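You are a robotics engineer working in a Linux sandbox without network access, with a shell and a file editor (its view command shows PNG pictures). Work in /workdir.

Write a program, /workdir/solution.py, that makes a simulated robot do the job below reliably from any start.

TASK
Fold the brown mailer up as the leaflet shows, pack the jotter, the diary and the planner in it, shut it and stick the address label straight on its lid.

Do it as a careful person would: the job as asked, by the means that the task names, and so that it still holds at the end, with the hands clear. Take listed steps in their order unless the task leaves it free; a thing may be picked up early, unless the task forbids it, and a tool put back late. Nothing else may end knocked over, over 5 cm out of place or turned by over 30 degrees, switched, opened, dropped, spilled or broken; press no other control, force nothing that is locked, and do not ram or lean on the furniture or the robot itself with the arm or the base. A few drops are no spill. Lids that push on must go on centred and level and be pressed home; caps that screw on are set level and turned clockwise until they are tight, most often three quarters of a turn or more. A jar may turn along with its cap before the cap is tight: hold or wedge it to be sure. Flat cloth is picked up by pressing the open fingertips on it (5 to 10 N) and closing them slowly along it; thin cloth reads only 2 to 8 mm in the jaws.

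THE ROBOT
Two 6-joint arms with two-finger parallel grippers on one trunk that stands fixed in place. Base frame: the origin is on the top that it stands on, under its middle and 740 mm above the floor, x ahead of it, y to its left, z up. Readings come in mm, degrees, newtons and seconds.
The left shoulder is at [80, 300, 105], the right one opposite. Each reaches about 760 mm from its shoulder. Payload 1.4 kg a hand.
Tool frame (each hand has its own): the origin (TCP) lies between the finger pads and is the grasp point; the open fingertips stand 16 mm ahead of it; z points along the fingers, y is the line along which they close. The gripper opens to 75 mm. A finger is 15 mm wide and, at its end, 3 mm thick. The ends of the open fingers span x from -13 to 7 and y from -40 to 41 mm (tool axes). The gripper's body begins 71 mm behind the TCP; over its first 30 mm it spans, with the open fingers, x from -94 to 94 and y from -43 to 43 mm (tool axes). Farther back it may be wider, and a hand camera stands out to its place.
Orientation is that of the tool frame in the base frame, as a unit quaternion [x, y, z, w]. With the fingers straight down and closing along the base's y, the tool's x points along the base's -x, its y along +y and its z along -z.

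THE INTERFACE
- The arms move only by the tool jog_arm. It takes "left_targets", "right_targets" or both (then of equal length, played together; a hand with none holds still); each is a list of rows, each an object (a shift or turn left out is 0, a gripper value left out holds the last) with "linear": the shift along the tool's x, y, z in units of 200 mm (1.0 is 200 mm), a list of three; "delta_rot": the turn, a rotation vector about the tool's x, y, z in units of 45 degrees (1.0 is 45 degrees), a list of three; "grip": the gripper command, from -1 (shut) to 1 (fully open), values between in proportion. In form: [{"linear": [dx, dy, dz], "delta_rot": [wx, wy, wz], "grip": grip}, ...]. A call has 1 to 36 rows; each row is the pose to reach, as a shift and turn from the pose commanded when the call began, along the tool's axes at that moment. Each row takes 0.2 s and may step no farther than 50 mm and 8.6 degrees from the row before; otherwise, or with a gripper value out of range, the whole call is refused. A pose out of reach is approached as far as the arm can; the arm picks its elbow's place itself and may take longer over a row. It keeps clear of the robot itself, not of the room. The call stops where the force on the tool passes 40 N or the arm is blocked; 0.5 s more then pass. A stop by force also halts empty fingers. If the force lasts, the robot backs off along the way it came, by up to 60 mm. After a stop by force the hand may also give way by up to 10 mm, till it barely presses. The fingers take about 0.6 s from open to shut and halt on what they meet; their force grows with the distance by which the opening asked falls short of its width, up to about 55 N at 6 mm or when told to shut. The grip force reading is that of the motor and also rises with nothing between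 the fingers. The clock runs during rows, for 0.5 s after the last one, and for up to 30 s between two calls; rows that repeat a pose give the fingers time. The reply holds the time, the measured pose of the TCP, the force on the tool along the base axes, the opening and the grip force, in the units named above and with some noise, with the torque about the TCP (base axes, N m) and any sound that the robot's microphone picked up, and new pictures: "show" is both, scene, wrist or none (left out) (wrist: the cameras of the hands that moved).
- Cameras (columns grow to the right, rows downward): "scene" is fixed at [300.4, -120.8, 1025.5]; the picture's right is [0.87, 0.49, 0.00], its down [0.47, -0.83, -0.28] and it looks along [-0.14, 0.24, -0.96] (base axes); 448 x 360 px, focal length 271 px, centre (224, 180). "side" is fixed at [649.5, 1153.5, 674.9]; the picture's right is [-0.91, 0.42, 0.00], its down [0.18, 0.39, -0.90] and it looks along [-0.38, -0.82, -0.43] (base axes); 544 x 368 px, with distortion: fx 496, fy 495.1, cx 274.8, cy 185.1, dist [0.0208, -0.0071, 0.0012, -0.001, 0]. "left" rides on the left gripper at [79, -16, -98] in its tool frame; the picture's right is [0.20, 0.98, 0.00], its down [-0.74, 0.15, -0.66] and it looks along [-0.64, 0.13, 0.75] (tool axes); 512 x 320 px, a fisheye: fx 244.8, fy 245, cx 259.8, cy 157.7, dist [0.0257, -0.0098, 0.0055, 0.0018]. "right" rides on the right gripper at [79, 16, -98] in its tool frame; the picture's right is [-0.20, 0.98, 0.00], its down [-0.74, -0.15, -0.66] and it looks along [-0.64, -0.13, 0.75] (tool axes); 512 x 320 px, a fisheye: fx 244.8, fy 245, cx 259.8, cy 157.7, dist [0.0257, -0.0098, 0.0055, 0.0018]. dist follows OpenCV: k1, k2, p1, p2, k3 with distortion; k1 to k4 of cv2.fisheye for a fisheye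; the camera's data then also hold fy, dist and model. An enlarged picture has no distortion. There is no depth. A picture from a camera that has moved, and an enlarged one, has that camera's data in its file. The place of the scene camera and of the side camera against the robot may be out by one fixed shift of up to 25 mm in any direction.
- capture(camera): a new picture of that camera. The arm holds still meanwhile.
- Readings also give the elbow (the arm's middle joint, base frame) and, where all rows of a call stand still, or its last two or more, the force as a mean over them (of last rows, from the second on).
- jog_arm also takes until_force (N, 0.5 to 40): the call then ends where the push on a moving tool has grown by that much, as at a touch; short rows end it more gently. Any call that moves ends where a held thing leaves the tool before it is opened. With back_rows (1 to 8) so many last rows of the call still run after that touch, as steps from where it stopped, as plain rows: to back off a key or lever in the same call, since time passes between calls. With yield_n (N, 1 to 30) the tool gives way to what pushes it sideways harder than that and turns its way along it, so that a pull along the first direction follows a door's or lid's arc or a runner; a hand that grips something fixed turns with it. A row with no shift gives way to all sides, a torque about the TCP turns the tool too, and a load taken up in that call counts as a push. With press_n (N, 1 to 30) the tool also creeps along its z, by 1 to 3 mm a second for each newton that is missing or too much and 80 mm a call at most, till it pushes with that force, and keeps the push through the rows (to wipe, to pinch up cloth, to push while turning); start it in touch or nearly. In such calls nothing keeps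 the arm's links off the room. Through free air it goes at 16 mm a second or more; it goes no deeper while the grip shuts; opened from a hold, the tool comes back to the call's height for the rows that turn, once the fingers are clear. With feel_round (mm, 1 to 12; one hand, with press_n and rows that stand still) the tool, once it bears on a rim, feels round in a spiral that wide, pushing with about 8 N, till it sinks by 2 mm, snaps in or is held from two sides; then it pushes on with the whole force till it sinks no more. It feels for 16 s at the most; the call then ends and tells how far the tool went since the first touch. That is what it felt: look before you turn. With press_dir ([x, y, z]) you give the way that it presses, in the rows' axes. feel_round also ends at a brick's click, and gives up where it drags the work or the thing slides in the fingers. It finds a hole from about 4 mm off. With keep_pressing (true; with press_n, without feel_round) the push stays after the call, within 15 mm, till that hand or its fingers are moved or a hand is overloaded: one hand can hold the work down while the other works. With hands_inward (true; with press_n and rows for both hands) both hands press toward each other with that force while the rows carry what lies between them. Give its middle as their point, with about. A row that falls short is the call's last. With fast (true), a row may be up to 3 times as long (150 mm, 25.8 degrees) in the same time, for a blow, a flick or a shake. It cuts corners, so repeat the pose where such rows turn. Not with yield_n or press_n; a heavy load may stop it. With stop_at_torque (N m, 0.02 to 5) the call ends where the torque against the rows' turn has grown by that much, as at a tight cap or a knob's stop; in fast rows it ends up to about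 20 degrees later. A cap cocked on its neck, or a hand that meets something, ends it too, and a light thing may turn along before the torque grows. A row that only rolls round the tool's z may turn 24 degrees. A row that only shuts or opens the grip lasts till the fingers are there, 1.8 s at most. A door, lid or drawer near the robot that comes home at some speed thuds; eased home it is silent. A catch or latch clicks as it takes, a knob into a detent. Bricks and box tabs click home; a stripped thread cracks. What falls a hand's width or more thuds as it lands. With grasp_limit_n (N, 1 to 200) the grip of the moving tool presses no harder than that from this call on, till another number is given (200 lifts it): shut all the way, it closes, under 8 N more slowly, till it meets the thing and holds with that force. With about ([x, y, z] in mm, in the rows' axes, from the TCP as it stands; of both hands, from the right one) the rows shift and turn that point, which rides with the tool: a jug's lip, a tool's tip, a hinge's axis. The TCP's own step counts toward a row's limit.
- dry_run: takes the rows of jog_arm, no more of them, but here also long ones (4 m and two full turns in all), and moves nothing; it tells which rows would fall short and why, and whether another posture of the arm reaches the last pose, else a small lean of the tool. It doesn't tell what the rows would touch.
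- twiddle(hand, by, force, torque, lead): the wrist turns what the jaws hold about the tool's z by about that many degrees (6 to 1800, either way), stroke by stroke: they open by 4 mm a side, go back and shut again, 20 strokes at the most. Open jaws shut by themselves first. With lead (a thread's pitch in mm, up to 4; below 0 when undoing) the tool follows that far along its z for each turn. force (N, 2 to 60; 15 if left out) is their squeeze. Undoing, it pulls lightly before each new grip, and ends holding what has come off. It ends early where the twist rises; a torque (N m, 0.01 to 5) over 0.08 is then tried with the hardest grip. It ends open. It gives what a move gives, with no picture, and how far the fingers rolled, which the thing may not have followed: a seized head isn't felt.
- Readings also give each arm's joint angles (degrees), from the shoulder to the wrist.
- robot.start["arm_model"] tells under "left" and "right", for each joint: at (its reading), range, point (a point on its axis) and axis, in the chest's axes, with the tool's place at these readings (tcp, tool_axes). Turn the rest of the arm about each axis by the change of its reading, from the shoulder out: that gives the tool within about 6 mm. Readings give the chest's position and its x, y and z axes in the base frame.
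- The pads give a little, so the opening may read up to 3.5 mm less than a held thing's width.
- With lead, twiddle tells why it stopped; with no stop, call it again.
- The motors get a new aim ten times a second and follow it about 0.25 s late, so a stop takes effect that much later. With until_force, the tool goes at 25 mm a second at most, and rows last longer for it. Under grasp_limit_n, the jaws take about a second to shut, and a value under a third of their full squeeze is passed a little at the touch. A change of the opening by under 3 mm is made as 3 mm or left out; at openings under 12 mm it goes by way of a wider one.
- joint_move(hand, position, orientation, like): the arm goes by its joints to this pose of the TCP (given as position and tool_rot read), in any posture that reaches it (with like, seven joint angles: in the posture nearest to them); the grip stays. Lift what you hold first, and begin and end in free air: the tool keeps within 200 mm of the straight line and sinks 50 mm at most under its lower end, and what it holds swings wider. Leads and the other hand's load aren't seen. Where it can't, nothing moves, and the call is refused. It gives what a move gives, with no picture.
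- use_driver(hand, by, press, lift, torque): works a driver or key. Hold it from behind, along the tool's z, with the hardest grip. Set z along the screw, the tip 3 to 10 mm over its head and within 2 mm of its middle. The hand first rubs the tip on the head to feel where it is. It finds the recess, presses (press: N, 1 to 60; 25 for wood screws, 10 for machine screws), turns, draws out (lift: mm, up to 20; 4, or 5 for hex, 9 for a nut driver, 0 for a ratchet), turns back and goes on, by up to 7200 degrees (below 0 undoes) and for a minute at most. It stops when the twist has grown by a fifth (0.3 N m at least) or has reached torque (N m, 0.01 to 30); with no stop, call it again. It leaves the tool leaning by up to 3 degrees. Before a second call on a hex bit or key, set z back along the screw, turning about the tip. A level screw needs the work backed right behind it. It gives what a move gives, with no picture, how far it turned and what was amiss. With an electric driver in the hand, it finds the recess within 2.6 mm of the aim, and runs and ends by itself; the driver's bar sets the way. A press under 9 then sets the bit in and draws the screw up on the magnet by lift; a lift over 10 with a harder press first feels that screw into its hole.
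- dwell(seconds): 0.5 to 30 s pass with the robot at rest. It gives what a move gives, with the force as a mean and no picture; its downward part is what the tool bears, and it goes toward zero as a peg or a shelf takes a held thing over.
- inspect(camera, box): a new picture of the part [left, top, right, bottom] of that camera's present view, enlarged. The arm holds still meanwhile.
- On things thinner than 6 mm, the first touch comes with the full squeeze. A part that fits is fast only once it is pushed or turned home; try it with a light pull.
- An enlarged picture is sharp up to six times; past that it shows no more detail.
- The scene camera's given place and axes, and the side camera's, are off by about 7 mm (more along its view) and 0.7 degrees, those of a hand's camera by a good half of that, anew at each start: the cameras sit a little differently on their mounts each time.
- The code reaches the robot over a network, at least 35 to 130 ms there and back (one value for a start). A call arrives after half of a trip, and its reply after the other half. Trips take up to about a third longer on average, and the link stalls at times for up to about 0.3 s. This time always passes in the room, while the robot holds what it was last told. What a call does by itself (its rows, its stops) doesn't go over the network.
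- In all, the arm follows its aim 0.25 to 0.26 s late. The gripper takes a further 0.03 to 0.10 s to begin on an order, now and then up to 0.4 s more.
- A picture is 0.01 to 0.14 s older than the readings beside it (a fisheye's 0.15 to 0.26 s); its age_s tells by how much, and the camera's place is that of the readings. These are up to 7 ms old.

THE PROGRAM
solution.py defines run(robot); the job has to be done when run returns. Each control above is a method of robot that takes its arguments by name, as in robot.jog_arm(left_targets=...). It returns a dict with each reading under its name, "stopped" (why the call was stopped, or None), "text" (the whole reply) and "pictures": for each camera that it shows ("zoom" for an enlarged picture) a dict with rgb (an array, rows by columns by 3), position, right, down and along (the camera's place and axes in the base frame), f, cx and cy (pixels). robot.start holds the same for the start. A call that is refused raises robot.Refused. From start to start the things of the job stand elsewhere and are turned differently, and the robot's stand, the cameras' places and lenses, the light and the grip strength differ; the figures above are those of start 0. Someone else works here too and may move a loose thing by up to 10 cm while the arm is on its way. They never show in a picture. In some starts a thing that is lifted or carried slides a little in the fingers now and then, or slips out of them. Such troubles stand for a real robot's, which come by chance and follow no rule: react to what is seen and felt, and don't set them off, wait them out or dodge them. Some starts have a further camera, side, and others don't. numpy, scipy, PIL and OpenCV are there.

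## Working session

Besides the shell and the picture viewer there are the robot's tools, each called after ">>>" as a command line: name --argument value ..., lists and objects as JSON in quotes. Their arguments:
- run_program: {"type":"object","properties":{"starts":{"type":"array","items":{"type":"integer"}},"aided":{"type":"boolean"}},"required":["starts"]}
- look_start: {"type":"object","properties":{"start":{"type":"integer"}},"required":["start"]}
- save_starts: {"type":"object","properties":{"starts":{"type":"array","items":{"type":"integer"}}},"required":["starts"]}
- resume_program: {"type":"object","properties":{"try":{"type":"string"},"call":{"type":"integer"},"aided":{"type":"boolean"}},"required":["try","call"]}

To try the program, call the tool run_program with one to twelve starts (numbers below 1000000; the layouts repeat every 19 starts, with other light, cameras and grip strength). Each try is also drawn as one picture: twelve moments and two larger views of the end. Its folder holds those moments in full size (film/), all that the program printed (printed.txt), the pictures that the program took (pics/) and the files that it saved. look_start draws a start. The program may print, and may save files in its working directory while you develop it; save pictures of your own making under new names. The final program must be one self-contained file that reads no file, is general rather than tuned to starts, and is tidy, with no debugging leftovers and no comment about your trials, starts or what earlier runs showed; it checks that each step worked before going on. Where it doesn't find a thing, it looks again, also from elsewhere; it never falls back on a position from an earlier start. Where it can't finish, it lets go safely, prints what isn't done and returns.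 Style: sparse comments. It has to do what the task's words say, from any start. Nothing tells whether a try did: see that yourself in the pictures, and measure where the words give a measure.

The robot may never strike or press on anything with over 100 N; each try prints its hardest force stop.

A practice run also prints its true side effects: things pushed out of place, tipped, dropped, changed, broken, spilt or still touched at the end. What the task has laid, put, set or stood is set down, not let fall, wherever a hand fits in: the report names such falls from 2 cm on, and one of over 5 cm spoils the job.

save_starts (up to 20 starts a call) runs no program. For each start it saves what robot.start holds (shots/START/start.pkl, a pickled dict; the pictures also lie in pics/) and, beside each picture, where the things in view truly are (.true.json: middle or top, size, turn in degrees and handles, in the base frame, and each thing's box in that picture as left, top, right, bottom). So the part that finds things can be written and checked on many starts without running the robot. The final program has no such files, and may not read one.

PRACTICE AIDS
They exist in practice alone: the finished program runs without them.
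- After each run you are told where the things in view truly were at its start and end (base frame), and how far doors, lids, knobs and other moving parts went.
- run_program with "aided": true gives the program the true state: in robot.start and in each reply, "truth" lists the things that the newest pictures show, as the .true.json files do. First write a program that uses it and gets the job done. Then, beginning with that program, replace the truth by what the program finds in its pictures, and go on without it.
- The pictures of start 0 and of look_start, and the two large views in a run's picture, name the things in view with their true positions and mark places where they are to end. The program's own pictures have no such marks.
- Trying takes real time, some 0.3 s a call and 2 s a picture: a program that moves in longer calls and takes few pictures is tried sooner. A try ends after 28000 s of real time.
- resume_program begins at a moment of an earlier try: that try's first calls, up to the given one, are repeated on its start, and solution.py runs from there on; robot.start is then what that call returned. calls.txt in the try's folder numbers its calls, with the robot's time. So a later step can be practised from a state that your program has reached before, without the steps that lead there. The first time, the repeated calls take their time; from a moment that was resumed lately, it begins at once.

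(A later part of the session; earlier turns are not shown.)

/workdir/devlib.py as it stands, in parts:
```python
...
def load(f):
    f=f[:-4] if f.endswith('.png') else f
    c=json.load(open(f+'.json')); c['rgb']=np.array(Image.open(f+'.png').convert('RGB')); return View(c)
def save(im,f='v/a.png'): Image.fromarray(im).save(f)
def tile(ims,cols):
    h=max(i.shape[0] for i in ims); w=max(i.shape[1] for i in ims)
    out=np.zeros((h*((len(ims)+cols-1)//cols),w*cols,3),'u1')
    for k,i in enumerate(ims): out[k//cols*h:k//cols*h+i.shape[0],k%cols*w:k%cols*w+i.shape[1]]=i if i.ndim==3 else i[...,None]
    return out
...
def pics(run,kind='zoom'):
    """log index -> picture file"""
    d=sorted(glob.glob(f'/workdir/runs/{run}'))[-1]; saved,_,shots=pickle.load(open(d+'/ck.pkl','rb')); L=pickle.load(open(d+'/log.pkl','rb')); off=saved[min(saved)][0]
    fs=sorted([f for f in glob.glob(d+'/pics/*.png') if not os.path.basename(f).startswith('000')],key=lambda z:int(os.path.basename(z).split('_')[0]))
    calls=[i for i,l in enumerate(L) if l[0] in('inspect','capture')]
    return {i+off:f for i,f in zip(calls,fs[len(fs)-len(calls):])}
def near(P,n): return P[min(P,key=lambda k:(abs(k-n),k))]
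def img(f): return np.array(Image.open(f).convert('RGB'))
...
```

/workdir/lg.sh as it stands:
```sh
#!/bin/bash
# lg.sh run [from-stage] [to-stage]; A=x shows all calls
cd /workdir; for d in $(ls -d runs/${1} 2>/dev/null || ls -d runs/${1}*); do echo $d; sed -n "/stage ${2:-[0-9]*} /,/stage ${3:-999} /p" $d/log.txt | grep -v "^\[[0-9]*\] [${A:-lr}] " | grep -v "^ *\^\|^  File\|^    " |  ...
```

```bash
cd /workdir && W=170 N=100 ./lg.sh 079_start11 17 | cut -c1-170 | tail -50
```

```text
runs/079_start11
[258] stage 17 roll_side[1] 20:35:22
[259] look (274,146,0) 167 f=90 b=91 l=-5 o+=45 | m6 err (0,-2,-0) -0 
[263] ! 767.6 [245, 59, 46] e [4, 0, 9] 2 F [2, 3, 4] o 10.8 {'stopped': 'stopped in row 33 (right hand): the held thing left the tool; the commanded pose is now th'}
[266] ! 772.3 [245, 57, 26] e [4, -2, 7] 1 F [0, -2, 16] o 9.2 {'heard': 'click, click'}
[273] look (275,149,0) 168 f=90 b=89 l=-5 t+=86 | m8 err (-1,1,-0) 1 
[273] stage 18 set_for_packing 20:35:56
[276] in place 9.41 9.72 0.2
[283] stage 19 pack['jotter', 0] 20:36:08
[284] look (273,81,0) -156 f=90 b=89 l=-5 t+=86 i+=93 | m6 err (-0,0,-0) 0 
[287] sight jotter 0.76 [-1.5, 1.5] (1,1,0) -180
[293] in place 22.55 21.48 1.5
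[297] packed jotter 0.87 (2,0,-0) -2
[297] stage 20 pack['diary', 1] 20:36:25
[299] look (275,79,0) -159 f=89 b=89 l=-7 t+=86 i+=93 | m8 err (-1,0,-0) 0 
[302] sight diary 0.75 [-1.0, -6.5] (-2,-12,0) 0
[310] in place 25.36 23.97 1.6
[314] packed diary 0.28 False
[316] look (276,79,0) -159 f=89 b=89 l=-8 t+=86 i+=93 | m8 err (-1,0,-0) -0 
[320] sight diary 0.31 False False
[321] find diary 0.51 (-10,23,0) -99
[324] sight diary 0.54 False False
[325] find diary 0.41 (-83,44,0) -159
[328] find diary 0.62 (-3,2,0) 179
[339] sight diary 0.58 [-14.5, 41.5] (9,-36,0) -90
[348] sight diary 0.50 False False
[349] find diary 0.35 (-3,83,0) -88
[352] sight diary 0.40 False False
[353] find diary 0.48 (-10,116,0) -98
[356] ! 998.5 [343, -390, 78] e [55, 21, 14] 18 F [4, 1, 3] o 14.0 {'stopped': 'stopped in row 3 (right hand): the arm was blocked (hand on something outside); the comman
[360] ! 1008.4 [342, -400, 76] e [54, 11, 12] 16 F [2, 0, 4] o 11.3 {'stopped': 'stopped in row 2 (right hand): the force on the tool passed its limit at 47 N (the readin
[363] ! 1017.2 [325, -370, 82] e [36, 42, 18] 19 F [0, 3, 4] o 8.5 {'stopped': 'stopped in row 3 (right hand): the force on the tool passed its limit at 42 N (the reading
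[366] ! 1030.2 [337, -417, 78] e [48, -2, 14] 12 F [7, 11, 22] o 12.7 {'heard': 'thud'}
[367] ! 1031.4 [352, -419, 84] e [63, -5, 20] 16 F [0, 3, 11] o 13.1 {'stopped': 'stopped in row 3 (right hand): the force on the tool passed its limit at 43 N (the readi
[378] Traceback (most recent call last):
<run_path>.Trouble: the diary is not to be found under the hand
 20:39:16
```

View /workdir/runs/079_start11/film.png

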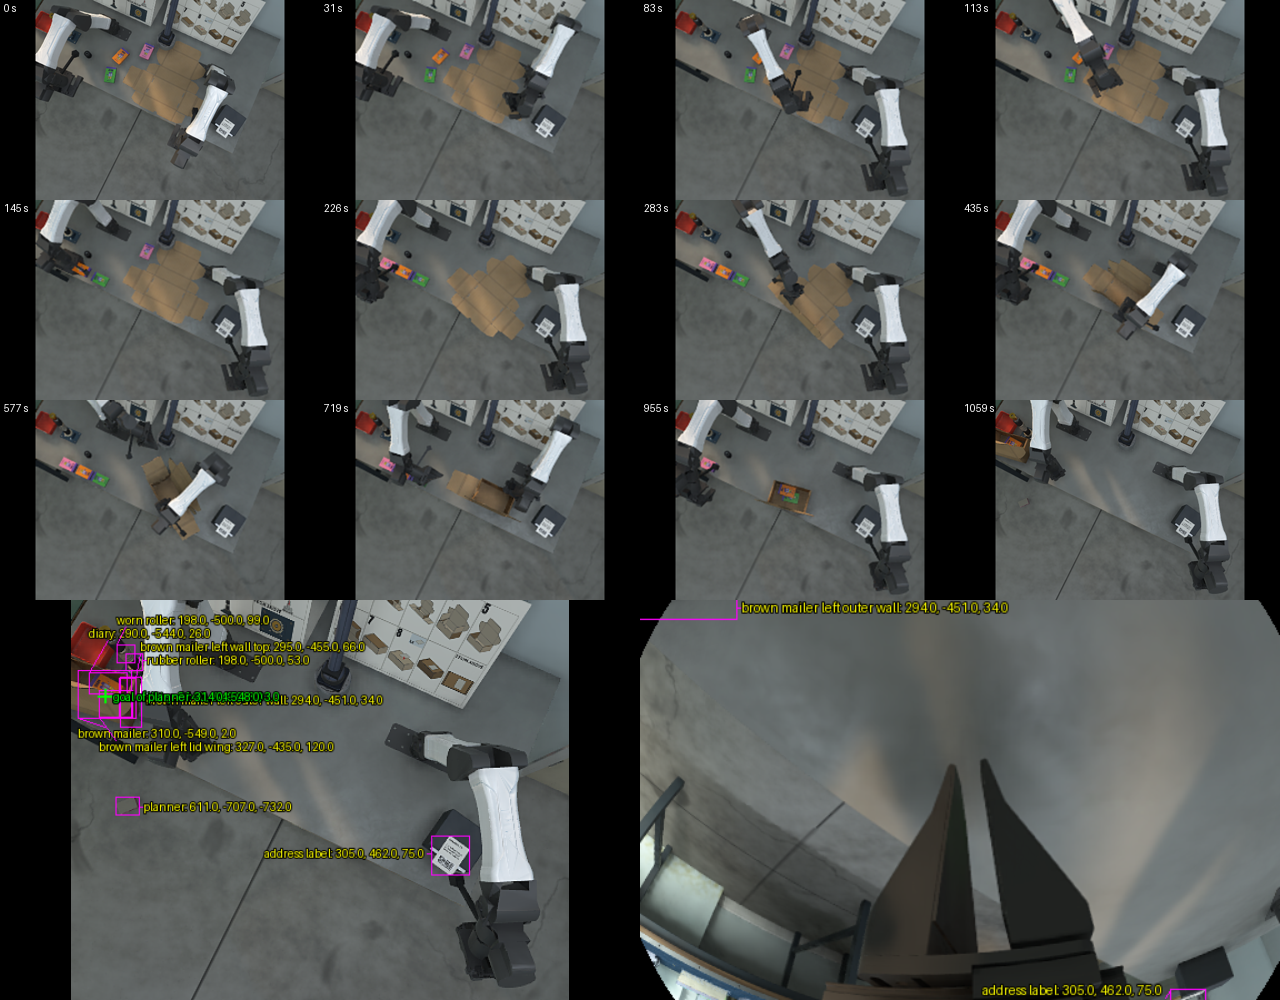

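```bash
cd /workdir && sed -n '/stage 20 /,$p' runs/079_start11/log.txt | cut -c1-120 | head -36; cat > t_x.py <<'E'
from devlib import *
P=pics('079_start11')
ims=[img(near(P,n)) for n in (302,310,314,316,320,324)]
save(tile(ims,3))
E
python3 t_x.py
```

```text
[297] #### stage 20 pack['diary', 1] 20:36:25
[298] r 842.6 [500, -270, 189] e [0, 0, -1] 1 F [-2, 1, -3] o 60.0 
[299] # look 300 was (273,81,0) -156 t0,0 is (275,79,0) -159 t-0,-0 f=89 fe+=90 b=89 l=-7 be+=90 o+=90 t+=86 i+=93 | m8 
[300] r 844.2 [500, -270, 191] e [0, 0, 1] 0 F [-2, 1, -1] o 75.0 
[301] r 848.8 [346, -320, 79] e [1, 0, 0] 0 F [2, 0, 0] o 75.0 
[302] # sight diary 0.75889325 [-1.0, -6.5] (-2,-12,0) 0 t0,0
[303] r 849.9 [343, -326, 64] e [-1, 0, 0] 0 F [2, 1, 2] o 75.0 
[304] r 852.1 [343, -326, 19] e [-1, 0, 0] 0 F [-1, -1, 1] o 75.0 
[305] r 853.5 [343, -326, 19] e [-1, 0, 0] 0 F [-3, 0, -1] o 52.9 
[306] r 861.5 [214, 8, 105] e [-60, -67, 1] 24 F [-2, -5, -2] o 52.9 
[307] r 863.9 [275, 77, 105] e [2, 2, 1] 1 F [-1, -1, 0] o 52.9 
[308] r 864.8 [273, 75, 102] e [0, -1, -2] 0 F [1, 4, 0] o 52.9 
[309] r 865.8 [274, 76, 104] e [0, 0, 0] 0 F [0, 0, -2] o 52.9 
[310] # in place 25.362751 23.974419 1.6
[311] r 868.6 [275, 76, 40] e [1, 0, 1] 1 F [0, 1, 0] o 52.9 
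[312] r 869.5 [275, 75, 39] e [2, -1, 0] 1 F [-1, -2, 0] o 60.0 
[313] r 871.1 [274, 76, 106] e [1, 0, 2] 1 F [-1, -6, -3] o 60.0 
[314] # packed diary 0.28982592 False
[315] r 878.5 [498, -270, 190] e [-2, 0, 0] 1 F [2, 0, 2] o 60.0 
[316] # look 317 was (276,79,0) -159 t0,0 is (276,79,0) -159 t-0,-0 f=89 fe+=90 b=89 l=-8 be+=90 o+=90 t+=86 i+=93 | m8 
[317] r 879.9 [498, -270, 190] e [-2, 0, 0] 1 F [1, 0, 0] o 75.0 
[318] r 887.4 [277, 76, 99] e [3, 1, 0] 1 F [-4, -6, -3] o 75.0 
[319] r 888.4 [274, 75, 97] e [0, -1, -2] 0 F [2, 4, 2] o 75.0 
[320] # sight diary 0.3110608 False False
[321] # find diary 0.51118994 (-10,23,0) -99 t0,0
[322] r 893.7 [310, 56, 81] e [-1, 1, 2] 1 F [-3, -4, -1] o 75.0 
[323] r 894.7 [312, 54, 78] e [1, 0, -1] 0 F [0, 2, 0] o 75.0 
[324] # sight diary 0.5429617 False False
[325] # find diary 0.41000363 (-83,44,0) -159 t0,0
[326] r 900.0 [498, -271, 191] e [-2, -1, 1] 1 F [1, 0, 0] o 75.0 
[327] r 901.0 [500, -270, 191] e [0, 0, 1] 0 F [1, 0, 2] o 75.0 
[328] # find diary 0.6223844 (-3,2,0) 179 t0,0
[329] l 906.2 [468, 541, 190] e [-2, 1, 0] 0 F [-2, -1, -1] o 14.0 
[330] l 915.5 [360, 48, 85] e [9, -6, 21] 5 F [-4, 5, -2] o 14.0 
[331] l 916.4 [353, 54, 65] e [1, 0, 1] 0 F [4, -3, 1] o 14.0 
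[332] l 917.8 [351, 54, 46] e [0, 1, 12] 1 F [0, 0, 23] o 14.0 
```

View /workdir/v/a.png

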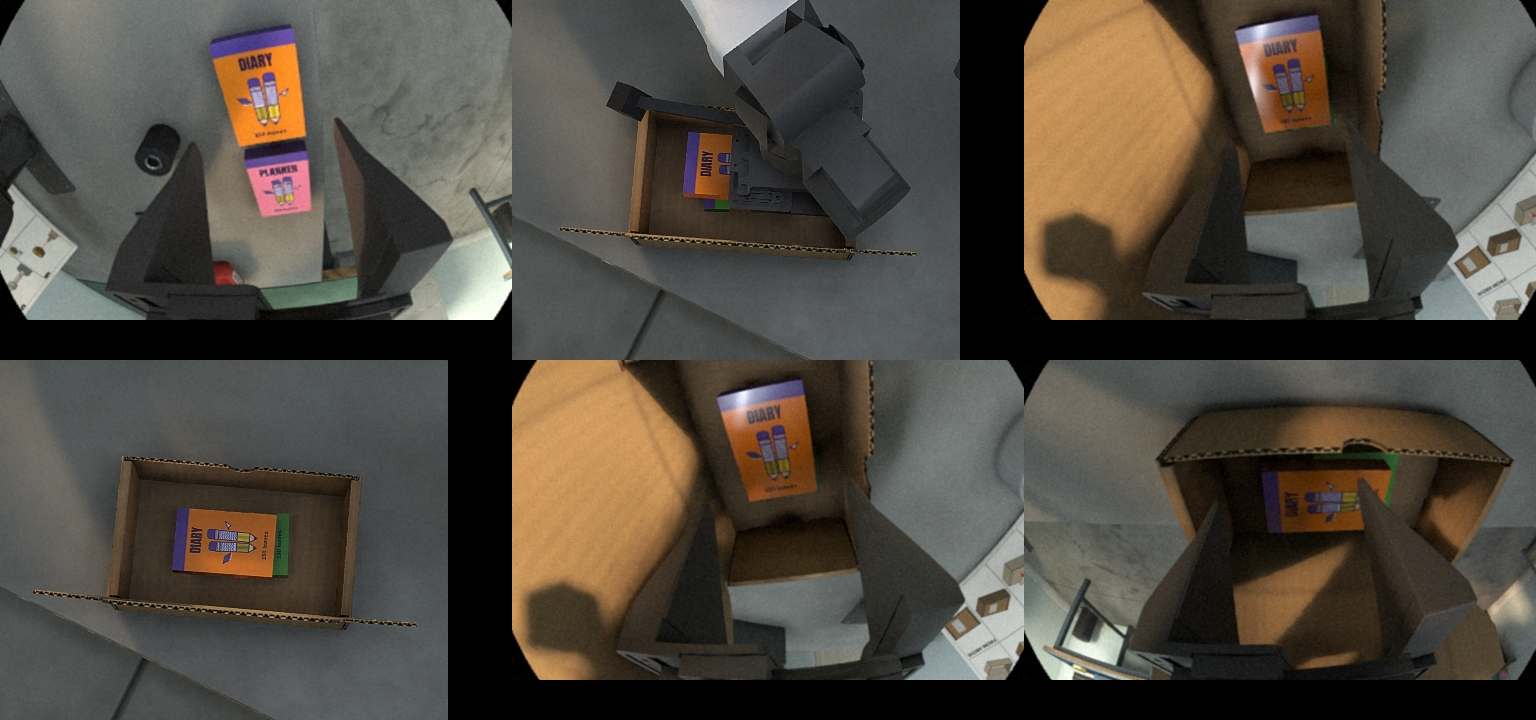

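```bash
cd /workdir && grep -h clutter runs/079*/log.txt | cut -c1-80; sed -n '/stage 1 /,/stage 2 /p' runs/079_start17/log.txt | cut -c1-150 | tail -42 | grep -v "o 75.0 $"; grep -h "held thing" runs/079*/log.txt | grep -v " o [0-9]\.\| o 1[0-9]\." | cut -c1-130
```

```text
[47] # clutter 0.757751 [213.0, -296.0] None
[46] # clutter 0.87806106 [252.0, -338.0] None
[47] # clutter 1.209032 [269.0, -335.0] None
[48] # clutter 1.1882961 [267.0, -332.0] None
[44] # clutter 0.69467807 [207.0, -194.0] [206.3, -195.8, 17.0]
[46] # clutter 1.0509677 [253.0, -332.0] None
[46] # clutter 0.9741111 [225.0, -284.0] None
[47] # clutter 1.0459821 [259.0, -329.0] None
[47] # clutter 0.95434284 [258.0, -335.0] None
[45] # clutter 0.90993285 [268.0, -293.0] None
[49] # clutter 1.0420558 [254.0, -326.0] None
[48] # clutter 0.85601616 [221.0, -287.0] None
[41] #### stage 1 clear_table 20:27:35
[42] # find jotter 0.7308695 (1,-2,0) 1 t0,0
[43] # find diary 0.74981296 (1,0,0) 2 t0,0
[44] # find planner 0.70346344 (3,-3,0) -1 t0,0
[46] # clutter 0.9741111 [225.0, -284.0] None
[48] # sight jotter 0.8078955 [-1.5, 3.0] (-1,1,0) -1 t0,0
[51] r 114.4 [287, -135, 19] e [-1, 0, 0] 0 F [1, 0, 3] o 53.1 
[52] r 119.0 [308, -228, 64] e [-1, 0, 0] 0 F [0, 0, 0] o 53.1 
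[53] r 121.0 [307, -229, 20] e [-2, -1, 1] 0 F [0, 0, 4] o 53.1 
[54] r 121.9 [307, -229, 19] e [-2, -1, 0] 0 F [0, -1, 1] o 60.1 
[55] r 123.1 [307, -228, 63] e [-2, 0, -1] 0 F [0, 0, -1] o 60.1 
[58] # sight diary 0.85903996 [-2.5, 1.5] (-2,1,0) -0 t0,0
[61] r 134.6 [170, -105, 20] e [-1, 0, 1] 0 F [0, 1, 0] o 53.1 
[62] r 140.5 [306, -320, 65] e [-3, 0, 1] 1 F [-2, 0, -1] o 53.1 
[63] r 141.5 [309, -320, 65] e [0, 0, 1] 0 F [-2, 0, -1] o 53.1 
[64] r 143.5 [311, -320, 21] e [2, 0, 2] 0 F [0, -1, 9] o 53.1 
[65] r 144.5 [310, -320, 20] e [1, 0, 1] 0 F [-1, 0, 2] o 60.1 
[66] r 145.7 [311, -321, 63] e [2, -1, -1] 0 F [0, 0, -3] o 60.1 
[71] # sight planner 0.8359671 [-3.0, 4.0] (0,1,0) -1 t0,0
[74] r 171.7 [6, -152, 19] e [0, -1, 0] 0 F [1, -1, 0] o 53.1 
[75] r 179.8 [301, -283, 63] e [-8, 119, -1] 15 F [1, 0, -1] o 53.1 
[76] r 182.3 [308, -402, 62] e [-1, 0, -2] 0 F [-2, 1, -2] o 53.1 
[77] r 183.3 [310, -402, 64] e [1, 0, 0] 0 F [0, 0, -1] o 53.1 
[78] r 185.3 [310, -406, 23] e [1, -4, 4] 1 F [0, 2, 9] o 53.1 
[79] r 186.6 [309, -403, 20] e [0, -1, 1] 0 F [-1, 0, 1] o 60.1 
[80] r 187.8 [310, -404, 65] e [1, -2, 1] 0 F [0, 1, -2] o 60.1 
[81] r 194.3 [499, -269, 190] e [-1, 1, 0] 0 F [-4, -1, -4] o 60.1 
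[81] #### stage 2 rest 20:28:29
[398] ! 1168.3 [310, 163, 133] e [-12, -10, 41] 6 F [-2, 0, 1] o 40.0 {'stopped': 'stopped in row 12 (left hand): the held thing l
[405] ! 1199.2 [303, 163, 137] e [-16, -12, 46] 9 F [-1, 1, 1] o 40.0 {'stopped': 'stopped in row 11 (left hand): the held thing l
[406] ! 1200.7 [313, 167, 116] e [-7, -8, 25] 4 F [-2, 0, 2] o 37.4 {'stopped': 'stopped in row 5 (left hand): the held thing left
[399] ! 1193.6 [282, 156, 151] e [-31, -17, 59] 20 F [-1, 0, 2] o 39.5 {'stopped': 'stopped in row 7 (left hand): the held thing l
[400] ! 1198.1 [313, 167, 98] e [0, -6, 6] 4 F [1, 0, 2] o 33.4 {'stopped': 'stopped in row 18 (left hand): the held thing left th
[411] ! 1189.8 [321, 173, 103] e [0, -2, 12] 12 F [-3, -1, 3] o 38.9 {'stopped': 'stopped in row 19 (left hand): the held thing le
[427] ! 1262.8 [310, 165, 125] e [-11, -10, 33] 2 F [-2, -1, 1] o 37.9 {'stopped': 'stopped in row 14 (left hand): the held thing 
[428] ! 1265.6 [323, 171, 97] e [1, -4, 6] 6 F [0, 0, 2] o 35.1 {'stopped': 'stopped in row 10 (left hand): the held thing left th
[431] ! 1226.7 [321, 169, 110] e [0, -6, 19] 9 F [-1, -2, 0] o 39.3 {'stopped': 'stopped in row 18 (left hand): the held thing lef
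```

```bash
cd /workdir && W=170 N=100 ./lg.sh 079_start10 24 | cut -c1-170 | tail -40
```

```text
runs/079_start10
[376] stage 24 fold_wing[-1] 20:40:46
[382] look (274,144,0) 10 f=89 b=91 | m12 err (-5,-2,-0) -0 
[392] stage 25 set_for_closing 20:42:01
[399] stage 26 shut 20:42:21
[400] look (294,155,1) 24 f=89 | m5 err (-1,-1,-1) -0 
[405] in place 8.91 8.42 1.3
[414] look (240,120,0) 32 b=90 l=9 w-=103 | m6 err (-2,0,-0) -1 
[418] lid 10.1
[418] stage 27 turn_box 20:42:56
[421] label 0.79 (2,-1,0) -1
[422] look (239,120,0) 32 f=90 b=90 l=9 tk=77 w+=103 w-=103 | m5 err (-1,0,-0) -0 
[422] turn 21 15.8 -12.5
[427] look (202,86,0) 56 f=90 b=90 l=9 tk=77 w+=103 | m5 err (-1,1,-0) -0 
[427] turn -15 16.5 15.3
[427] stage 28 pick_label 20:43:08
[430] label close 0.52 (-1,-3,0) 6
[435] stage 29 lay_label 20:43:18
[436] look (202,86,0) 56 f=90 b=90 l=8 w-=103 | m5 err (-1,0,-0) -0 
[439] in place 83.02 22.50 62.0
[443] look (168,42,0) 75 b=89 l=5 w-=103 | m10 err (-1,1,-0) 0 
[445] ! 1315.3 [227, 127, 72] e [93, 108, -43] 42 F [1, -2, 5] o 0.0 {'stopped': 'stopped in row 5 (left hand): the arm was blocked (forearm on something outside); the co
[446] ! 1318.3 [362, 197, 94] e [0, 2, 4] 2 F [-3, 3, -3] o 0.0 {'hardest press of bas': '39 N'}
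[447] ! 1325.1 [126, 131, 72] e [-8, 112, -44] 26 F [11, -1, 15] o 0.0 {'left a': "row 24 (row 24: MEET the robot's body; short by 3.0 mm and 1.0 degrees)", 'hardest pres
[448] ! 1325.9 [127, 131, 71] e [-148, -1, -16] 55 F [8, 8, 10] o 0.0 {'left a': "row 1 (row 1: MEET the robot's body; short by 5.0 mm and 3.0 degrees)", 'hardest press o
[449] ! 1326.7 [127, 131, 71] e [-148, -1, -16] 55 F [7, 7, 12] o 0.0 {'left a': "row 1 (row 1: MEET the robot's body; short by 7.0 mm and 4.0 degrees)", 'hardest press o
[450] ! 1327.5 [126, 131, 71] e [-148, -1, -16] 55 F [6, 6, 11] o 0.0 {'left a': "row 1 (row 1: MEET the robot's body; short by 7.0 mm and 4.0 degrees)", 'hardest press o
[451] ! 1328.3 [126, 131, 71] e [-148, -1, -16] 55 F [6, 6, 12] o 0.0 {'left a': "row 1 (row 1: MEET the robot's body; short by 7.0 mm and 4.0 degrees)", 'hardest press o
[452] ! 1329.1 [126, 131, 71] e [-148, -1, -16] 55 F [6, 6, 13] o 0.0 {'left a': "row 1 (row 1: MEET the robot's body; short by 8.0 mm and 4.0 degrees)", 'hardest press o
[453] ! 1329.9 [126, 131, 71] e [-148, -1, -16] 55 F [5, 5, 13] o 0.0 {'left a': "row 1 (row 1: MEET the robot's body; short by 7.0 mm and 4.0 degrees)", 'hardest press o
[453] place()), width)
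<run_path>.Trouble: the left arm: row 1 (row 1: MEET the robot's body; short by 7.0 mm and 4.0 degrees)
 20:44:21
```

```bash
cd /workdir && for s in 10 9; do sed -n '/stage 26 /,/stage 27 /p' runs/079_start$s/log.txt | cut -c1-110 | grep -v "\] r "; done; cat > t_x.py <<'E'
from devlib import *
L=pickle.load(open('runs/079_start17/log.pkl','rb')); last=None
for i,l in enumerate(L):
    for t in l[2].get('truth') or []:
        if t['name']=='spare roller' and t['centre']!=last: last=t['centre']; print(i,l[0],last,t['yaw'])
P=pics('079_start10'); print([k for k in P if k>398])
save(tile([img(near(P,n)) for n in (400,405,414,417)],4))
E
python3 t_x.py; grep -n "stage" runs/079_start17/log.txt | awk '{print $1,$4}' | tr '\n' ' ' | sed 's/[0-9]*:\[//g'
```

```text
[399] #### stage 26 shut 20:42:21
[400] # look 401 was (292,150,0) 25 t0,0 is (294,155,1) 24 t-0,-0 f=89 fe+=90 o+=90 t+=82 | m5 err (-1,-1,-1) 
[401] l 1180.8 [469, 539, 189] e [-1, -1, -1] 0 F [0, 0, 1] o 74.8 
[402] l 1188.3 [261, 169, 219] e [5, -4, 6] 2 F [1, 0, 2] o 74.8 
[403] l 1189.3 [259, 172, 215] e [3, -1, 2] 1 F [0, 0, 3] o 74.6 
[404] l 1190.3 [257, 171, 214] e [1, -2, 1] 0 F [1, -1, 4] o 74.6 
[405] # in place 8.913673 8.42051 1.3
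[406] l 1192.0 [291, 172, 196] e [9, 12, 11] 5 F [0, 4, 14] o 73.8 
[407] l 1196.2 [284, 170, 136] e [-5, 6, -6] 2 F [0, 0, 0] o 40.3 
[408] l 1202.0 [310, 187, 82] e [-13, 9, -10] 3 F [3, 0, 1] o 34.3 
[409] l 1205.0 [313, 189, 63] e [-13, 9, -10] 3 F [2, -1, 1] o 46.3 
[411] l 1227.2 [315, 189, 78] e [-12, 9, -10] 3 F [0, 0, -2] o 46.3 
[412] l 1229.2 [317, 186, 129] e [-10, 6, -9] 3 F [-1, 1, -1] o 46.3 
[413] l 1234.3 [469, 541, 191] e [-1, 1, 1] 0 F [-3, -3, -2] o 46.3 
[414] # look 415 was (294,154,0) 24 t0,0 is (240,120,0) 32 t0,-0 b=90 l=9 o-=89 t-=82 w-=103 | m6 err (-2,0,-0
[418] # lid 10.1
[418] #### stage 27 turn_box 20:42:56
[391] #### stage 26 shut 20:42:16
[392] # look 393 was (292,150,0) 25 t0,0 is (292,153,0) 24 t0,0 f=89 fe+=90 o-=89 t-=81 o+=90 t+=81 | m4 err (
[393] l 1174.0 [471, 539, 189] e [1, -1, -1] 0 F [-3, -2, -2] o 74.5 
[394] l 1182.6 [316, 163, 262] e [109, 12, 46] 25 F [0, -1, 1] o 74.5 
[395] l 1186.0 [207, 149, 216] e [1, -2, 0] 0 F [1, 0, 1] o 74.5 
[396] # in place 4.8981504 4.861613 0.1
[397] l 1187.8 [242, 141, 197] e [1, -1, 1] 0 F [-2, -1, 1] o 74.5 
[398] l 1191.9 [267, 148, 163] e [6, -2, 5] 2 F [0, -1, 4] o 42.3 
[399] l 1197.5 [324, 171, 96] e [3, -5, 4] 2 F [4, 0, 4] o 33.6 
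[400] l 1200.5 [323, 172, 80] e [-1, -6, 7] 2 F [0, 3, 13] o 45.6 
[402] l 1222.6 [325, 176, 88] e [1, -2, 0] 1 F [-1, 0, 0] o 45.4 
[403] l 1224.6 [326, 177, 140] e [1, -1, 2] 0 F [-3, 1, -2] o 45.4 
[404] l 1229.1 [470, 539, 192] e [0, -1, 2] 0 F [-3, -2, -3] o 45.4 
[405] # look 406 was (292,152,0) 23 t0,0 is (288,150,0) 24 t-0,0 f=89 fe+=90 o-=89 t-=81 o+=89 t+=81 | m4 err 
[410] # lid 87.6
[410] #### stage 27 turn_box 20:43:03
0 start [208.0, -300.0, 17.0] 90.0
333 jog_arm [212.0, -254.0, 17.0] 127.0
334 jog_arm [212.0, -253.0, 17.0] 127.0
[400, 405, 414, 417, 420, 421, 422, 427, 430, 436, 439, 443]
0] 0 41] 1 81] 2 81] 3 129] 4 139] 5 159] 6 167] 7 176] 8 183] 9 190] 10 203] 11 220] 12 228] 13 236] 14 243] 15 250] 16 260] 17 275] 18 285] 19 298] 20 314] 21 348] 22 370] 23 394] 24 411] 25 418] 26 440] 27 450] 28 459] 29 479] 30 
```

```bash
cd /workdir && ls && wc -l src/*.py && cat mk.py && cat lg.sh && cat ed.py
```

```text
__pycache__
d1.py
d2.py
d2lib.py
d3.py
d4.py
d5.py
design.py
devlib.py
dz.py
ed.py
exp
last.sh
lg.sh
lookset.py
mk.py
mk0.sh
mk1.sh
mkx.sh
mont.py
old
pics
pics.py
rehearse.py
runs
shots
solution.py
src
src_ctx10
srch.py
start0
t_adj.py
t_bk.py
t_cal.py
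t_cal2.py
t_cal3.py
t_cal4.py
t_cal5.py
t_cal6.py
t_col.py
t_fit.py
t_gaps.py
t_grip.py
t_guard.py
t_guard2.py
t_guard3.py
t_guard4.py
t_guard5.py
t_ik.py
t_kin.py
t_lean.py
t_look.py
t_rect.py
t_route.py
t_vp.py
t_x.py
tabs.py
v
   210 src/arm.py
   224 src/arm0.py
   107 src/base.py
    57 src/camera.py
    73 src/clear.py
    46 src/dev.py
    38 src/dev1.py
   147 src/dev2.py
   108 src/eyes.py
   150 src/fit.py
   890 src/job.py
    62 src/kin.py
    91 src/mailer.py
    73 src/match.py
     1 src/model.py
    43 src/oldkin.py
    56 src/solids.py
  2376 total
"""mk.py [end] | mk.py run begin [end] : dev build"""
import sys,pickle,base64,glob,py_compile
a=[x for x in sys.argv[1:] if not x.endswith('.py')]; extra=''.join('\n\n'+open(x).read() for x in sys.argv[1:] if x.endswith('.py'))
head='RESUME=FIRST=None; OFFSET=BEGIN=0; END=%d\n'%(int(a[0]) if len(a)==1 else 99)
if len(a)>=2:
    d=(glob.glob(f'runs/{a[0]}') or sorted(glob.glob(f'runs/{a[0]}*')))[-1]; saved,first,_=pickle.load(open(d+'/ck.pkl','rb')); n,state=saved[int(a[1])]
    head=f'RESUME={base64.b64encode(state)!r}\nFIRST={base64.b64encode(pickle.dumps(first))!r}\nOFFSET={n}; BEGIN={a[1]}; END={a[2] if len(a)>2 else 99}\n'
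    print('try',d[5:],'call',n)
open('solution.py','w').write(head+'\n\n'.join(open(f'src/{f}.py').read() for f in 'base kin solids mailer camera fit match arm eyes job dev dev2'.split())+extra)
py_compile.compile('solution.py',doraise=True)
#!/bin/bash
# lg.sh run [from-stage] [to-stage]; A=x shows all calls
cd /workdir; for d in $(ls -d runs/${1} 2>/dev/null || ls -d runs/${1}*); do echo $d; sed -n "/stage ${2:-[0-9]*} /,/stage ${3:-999} /p" $d/log.txt | grep -v "^\[[0-9]*\] [${A:-lr}] " | grep -v "^ *\^\|^  File\|^    " | sed -E "s/look [0-9]+ was.* is /look /; s/[fb]e\+=-[0-9]+ //g; s/(fe|be|o)[+-]=(89|90) ?//g; s/(t|i)[+-]=(8[0-3]|9[6-9]) //g; s/hand out of re//; s/the arm would meet/MEET/; s/([0-9]\.[0-9][0-9])[0-9]+/\1/g; s/ t-?0,-?0//g; s/#+ //" | grep -v "${X:-ZZZ}" | cut -c1-${W:-170} | head -${N:-70}; done
def sub(f,a,b,n=1):
    s=open(f).read(); assert s.count(a)>=1,(f,a); assert n!=1 or s.count(a)==1,(f,a,s.count(a)); open(f,'w').write(s.replace(a,b))
def cut(f,a,b,new):
    s=open(f).read(); i=s.index(a); k=s.index(b,i) if b else len(s); open(f,'w').write(s[:i]+new+s[k:])
A,J,F,Y,D,X='src/arm.py','src/job.py','src/fit.py','src/eyes.py','src/dev2.py','src/match.py'
```

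```bash
cd /workdir && cat src/arm.py
```

```text
class Trouble(Exception):
    pass


class Arm:
    """Poses are the true ones: the motors' readings, corrected by the offsets that the hand camera has shown."""

    SPEED = vec(1, 1, 1, 0.6, 0.6, 0.4)

    def __init__(self, rig, side):
        self.rig, self.side = rig, side
        self.kin = Kinematics(rig.start['arm_model'][side], np.array(rig.start['chest position']))
        self.offsets, self.place, self.mount = np.zeros(6), np.eye(4), np.eye(4)
        self.load, self.bears = np.zeros((0, 4)), False
        self.read(rig.start)
        self.told, self.goal = self.shown, self.T

    def read(self, reply):
        s = self.side + '_'
        if s + 'position' in reply:
            self.shown = pose(reply[s + 'position'], Rot.from_quat(reply[s + 'tool_rot']).as_matrix())
            self.q = self.kin.inverse(self.shown)[0]
            self.force, self.opening = np.array(reply[s + 'contact_force']), reply[s + 'opening']

    @property
    def T(self):
        return self.forward(self.q)

    def forward(self, q):
        return self.place @ self.kin.forward(q + self.offsets)

    def solve(self, G):
        """The motors' angles for a pose, and their margin to the limits (below 0: out of reach)."""
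        q, stretch = self.kin.inverse(inv(self.place) @ np.asarray(G))
        q = q - self.offsets
        return q, np.minimum(stretch, np.minimum(q - self.kin.lo, self.kin.hi - q).min(-1))

    def balls(self, q=None, opening=None):
        q = self.q if q is None else q
        hand = np.vstack([hand_balls(self.side, self.opening if opening is None else opening), self.load])
        return np.concatenate([moved(self.forward(q), hand), link_balls(self.kin, q + self.offsets)], -2)

    def clearance(self, q, solids, opening=None, slim=0, alone=False):
        """The least distance from all else; the upper arm, whose place is well known, may count as slimmer."""
        balls, others = self.balls(q, opening), self.rig.columns[self.other.side]
        balls[..., -16:-10, 3] -= slim
        others = others if alone else np.vstack([self.other.balls(), others])
        hand = moved(self.kin.forward(q), hand_balls(self.side, self.opening if opening is None else opening))
        joints, t = self.kin.skeleton(q)[..., :2, None, :], np.linspace(0, 0.6, 6)[:, None]
        upper = joints[..., 0, :, :] * (1 - t) + joints[..., 1, :, :] * t
        own = ball_gap(hand, np.concatenate([upper, np.where(t, 43, 50) + 0 * upper[..., :1]], -1))
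        own = np.minimum(own, solid_gaps(self.rig.feet, np.concatenate([hand, balls[..., :-16, :]], -2)).min(-1))
        return np.minimum(np.minimum(solid_gaps(solids, balls).min(-1), own), ball_gap(balls, others) - 15)

    def follow(self, path, widths=None, hold=0, **how):
        """Plays a path of true poses."""
        q, margin = self.solve(path)
        if margin.min() < -12:
            raise Trouble(f'out of reach for the {self.side} arm')
        for _ in range(4):
            q[:, 3:] = np.clip(q, self.kin.lo + 3, self.kin.hi - 3)[:, 3:]
            near = self.forward(q)
            near[:, :3, 3] = np.array(path)[:, :3, 3]
            q = self.solve(near)[0]
        todo = list(zip(self.kin.forward(np.clip(q, self.kin.lo + 2.5, self.kin.hi - 2.5)), widths or [None] * len(q)))
        todo += todo[-1:] * hold
        self.goal, misses = path[-1], 0
        while todo:
            todo = [(P, width) for (A, _), (B, width) in zip([(self.told, None)] + todo, todo) for P in stepped([A, B], 48, 8.3)]
            part, back = todo[:36], inv(self.told)
            rows = [{'linear': ((back @ P)[:3, 3] / 200).tolist(), 'delta_rot': (rotvec((back @ P)[:3, :3]) / 45).tolist(),
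                     **({} if width is None else {'grip': float(np.clip(width / 37.5 - 1, -1, 1))})} for P, width in part]
            reply = self.rig.call('jog_arm', **{self.side + '_targets': rows}, **how)
            why = reply['stopped'] or next((text for key, text in reply.items() if 'out of reach' in key), None)
            if not why:
                self.told, todo = part[-1][0], todo[36:]
                continue
            row = int((re.findall(r'row (\d+)', why) or [1])[0])
            self.told, todo, misses = self.shown, todo[row:], misses + 1
            if 'held thing left' in why and not self.bears:
                continue
            if reply['stopped'] or misses > 5 or np.max(gap(self.shown, part[row - 1][0])) > (15 if todo else 7):
                self.goal = self.T
                raise Trouble(f'the {self.side} arm: {why}')

    def line(self, *goals, step=15, turn=6, width=None, hold=0, **how):
        path = stepped([self.goal, *goals], step, turn)
        self.follow(path, [width] * len(path), hold, **how)

    def back_along(self, path, most=99):
        reached = int(np.argmin([sum(gap(P, self.T)) for P in path]))
        self.follow(path[reached::-1][:most])

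    def grip(self, width, **how):
        self.follow([self.goal], [width], **how)
        return self.opening

    def settle(self, within=1.5, times=3):
        for _ in range(times):
            d, a = gap(self.T, self.goal)
            if d < within and a < within:
                break
            self.told = self.shown
            self.follow([self.goal], hold=1)

    def route(self, q0, q1, solids, opening, berth):
        """A way through joint space that keeps its distance, by two trees grown toward each other."""
        ends = np.array([q0, q1])
        room = self.clearance(ends, solids, opening, 0.8 * berth) - 1

        def length(a, b):
            return np.linalg.norm((a - b) * self.SPEED, axis=-1)

        def free(a, b):
            q = np.linspace(a, b, 2 + int(length(a, b) / 1.5))
            need = np.minimum(berth, (room + 0.8 * np.maximum(length(q[:, None], ends) - 2, 0)).min(-1))
            bad = self.clearance(q, solids, opening, 0.8 * berth) < need
            return q[:bad.argmax()] if bad.any() else q, not bad.any()

        way = [q0, q1] if free(q0, q1)[1] else None
        trees, random = ([[q0]], [[q1]]), self.rig.random
        for i in range(250):
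            if way:
                break
            target = q0 + random.random() * (q1 - q0) + random.normal(size=6) * (8 + i / 10) / self.SPEED
            target = np.clip(target, self.kin.lo + 5, self.kin.hi - 5)
            branches = []
            for tree in trees[::1 if i % 2 else -1]:
                branch = tree[length(np.array([b[-1] for b in tree]), target).argmin()]
                part, reached = free(branch[-1], target)
                if len(part) < 3 and not reached:
                    break
                target = part[-1]
                tree.append(branch + [target])
                branches.append(tree[-1])
            if len(branches) == 2 and reached:
                way = trees[0][-1] + trees[1][-1][-2::-1]
        if not way:
            return self.route(q0, q1, solids, opening, berth - 11) if berth > 11 else None
        for _ in range(3 if len(way) > 2 else 0):
            fine = np.vstack([np.linspace(a, b, 3, endpoint=False) for a, b in zip(way, way[1:])] + [way[-1]])[::-1]
            way, i = [fine[0]], 0
            while i < len(fine) - 1:
                i = next((j for j in range(len(fine) - 1, i + 1, -1) if free(fine[i], fine[j])[1]), i + 1)
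                way.append(fine[i])
        return way if np.allclose(way[0], q0) else way[::-1]

    def travel(self, G, width=None):
        q1, margin = self.solve(G)
        if margin < 0:
            raise Trouble(f'out of reach for the {self.side} arm')
        if width is not None and abs(width - self.opening) > 4:
            self.grip(width)
        for berth in (25, 25, 38):
            self.told = self.shown
            way = self.route(self.q, q1, self.rig.solids(), self.opening, berth)
            if not way:
                continue
            path = [self.T]
            for a, b in zip(way, way[1:]):
                n = 2 + int(np.abs((b - a) * self.SPEED).max() / 2.5)
                path += list(self.forward(a + (b - a) * np.sin(np.linspace(0, math.pi / 2, n)[1:, None]) ** 2))
            try:
                self.follow(path[1:])
                return self.settle(2.5, 2)
            except Trouble:
                self.back_along(path, 12)
        raise Trouble(f'no free way for the {self.side} arm')

    def eased(self, G, margin=7):
        """The pose, leaned outward about the TCP as far as the wrist needs."""
        for _ in range(3):
            over = self.solve(G)[0][3] - self.kin.hi[3] + margin
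            if over > 0:
                across = unit(np.cross(G[:3, 3] - self.kin.foot, EZ))
                G = pose(G[:3, 3], rot(across, 0.8 * over) @ G[:3, :3])
        return G

    def withdraw(self, distance=50, width=None):
        self.line(self.eased(self.goal @ pose((0, 0, -distance))), width=width)


def stepped(poses, step, turn):
    path = []
    for A, B in zip(poses, poses[1:]):
        d, a = gap(A, B)
        n = max(1, math.ceil(d / step), math.ceil(a / turn))
        path += [blend(A, B, (i + 1) / n) for i in range(n)]
    return path


class Rig:
    heard = ''

    def __init__(self, robot):
        self.robot, self.start, self.random = robot, robot.start, np.random.default_rng(0)
        self.left, self.right = self.arms = Arm(self, 'left'), Arm(self, 'right')
        self.left.other, self.right.other = self.right, self.left
        self.columns = {a.side: np.array([(*a.kin.foot[:2], z, 60) for z in (20, 60, 100)]) for a in self.arms}
        self.feet = [block(pose(a.kin.foot), (-37, 37), (-105, 105), 0, 64) for a in self.arms]

    def call(self, name, **arguments):
        try:
            reply = getattr(self.robot, name)(**arguments)
        except self.robot.Refused as refusal:
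            reply = {**self.robot.dwell(seconds=0.5), 'stopped': str(refusal)}
        self.heard += reply.get('heard') or ''
        for arm in self.arms:
            arm.read(reply)
        return reply
```

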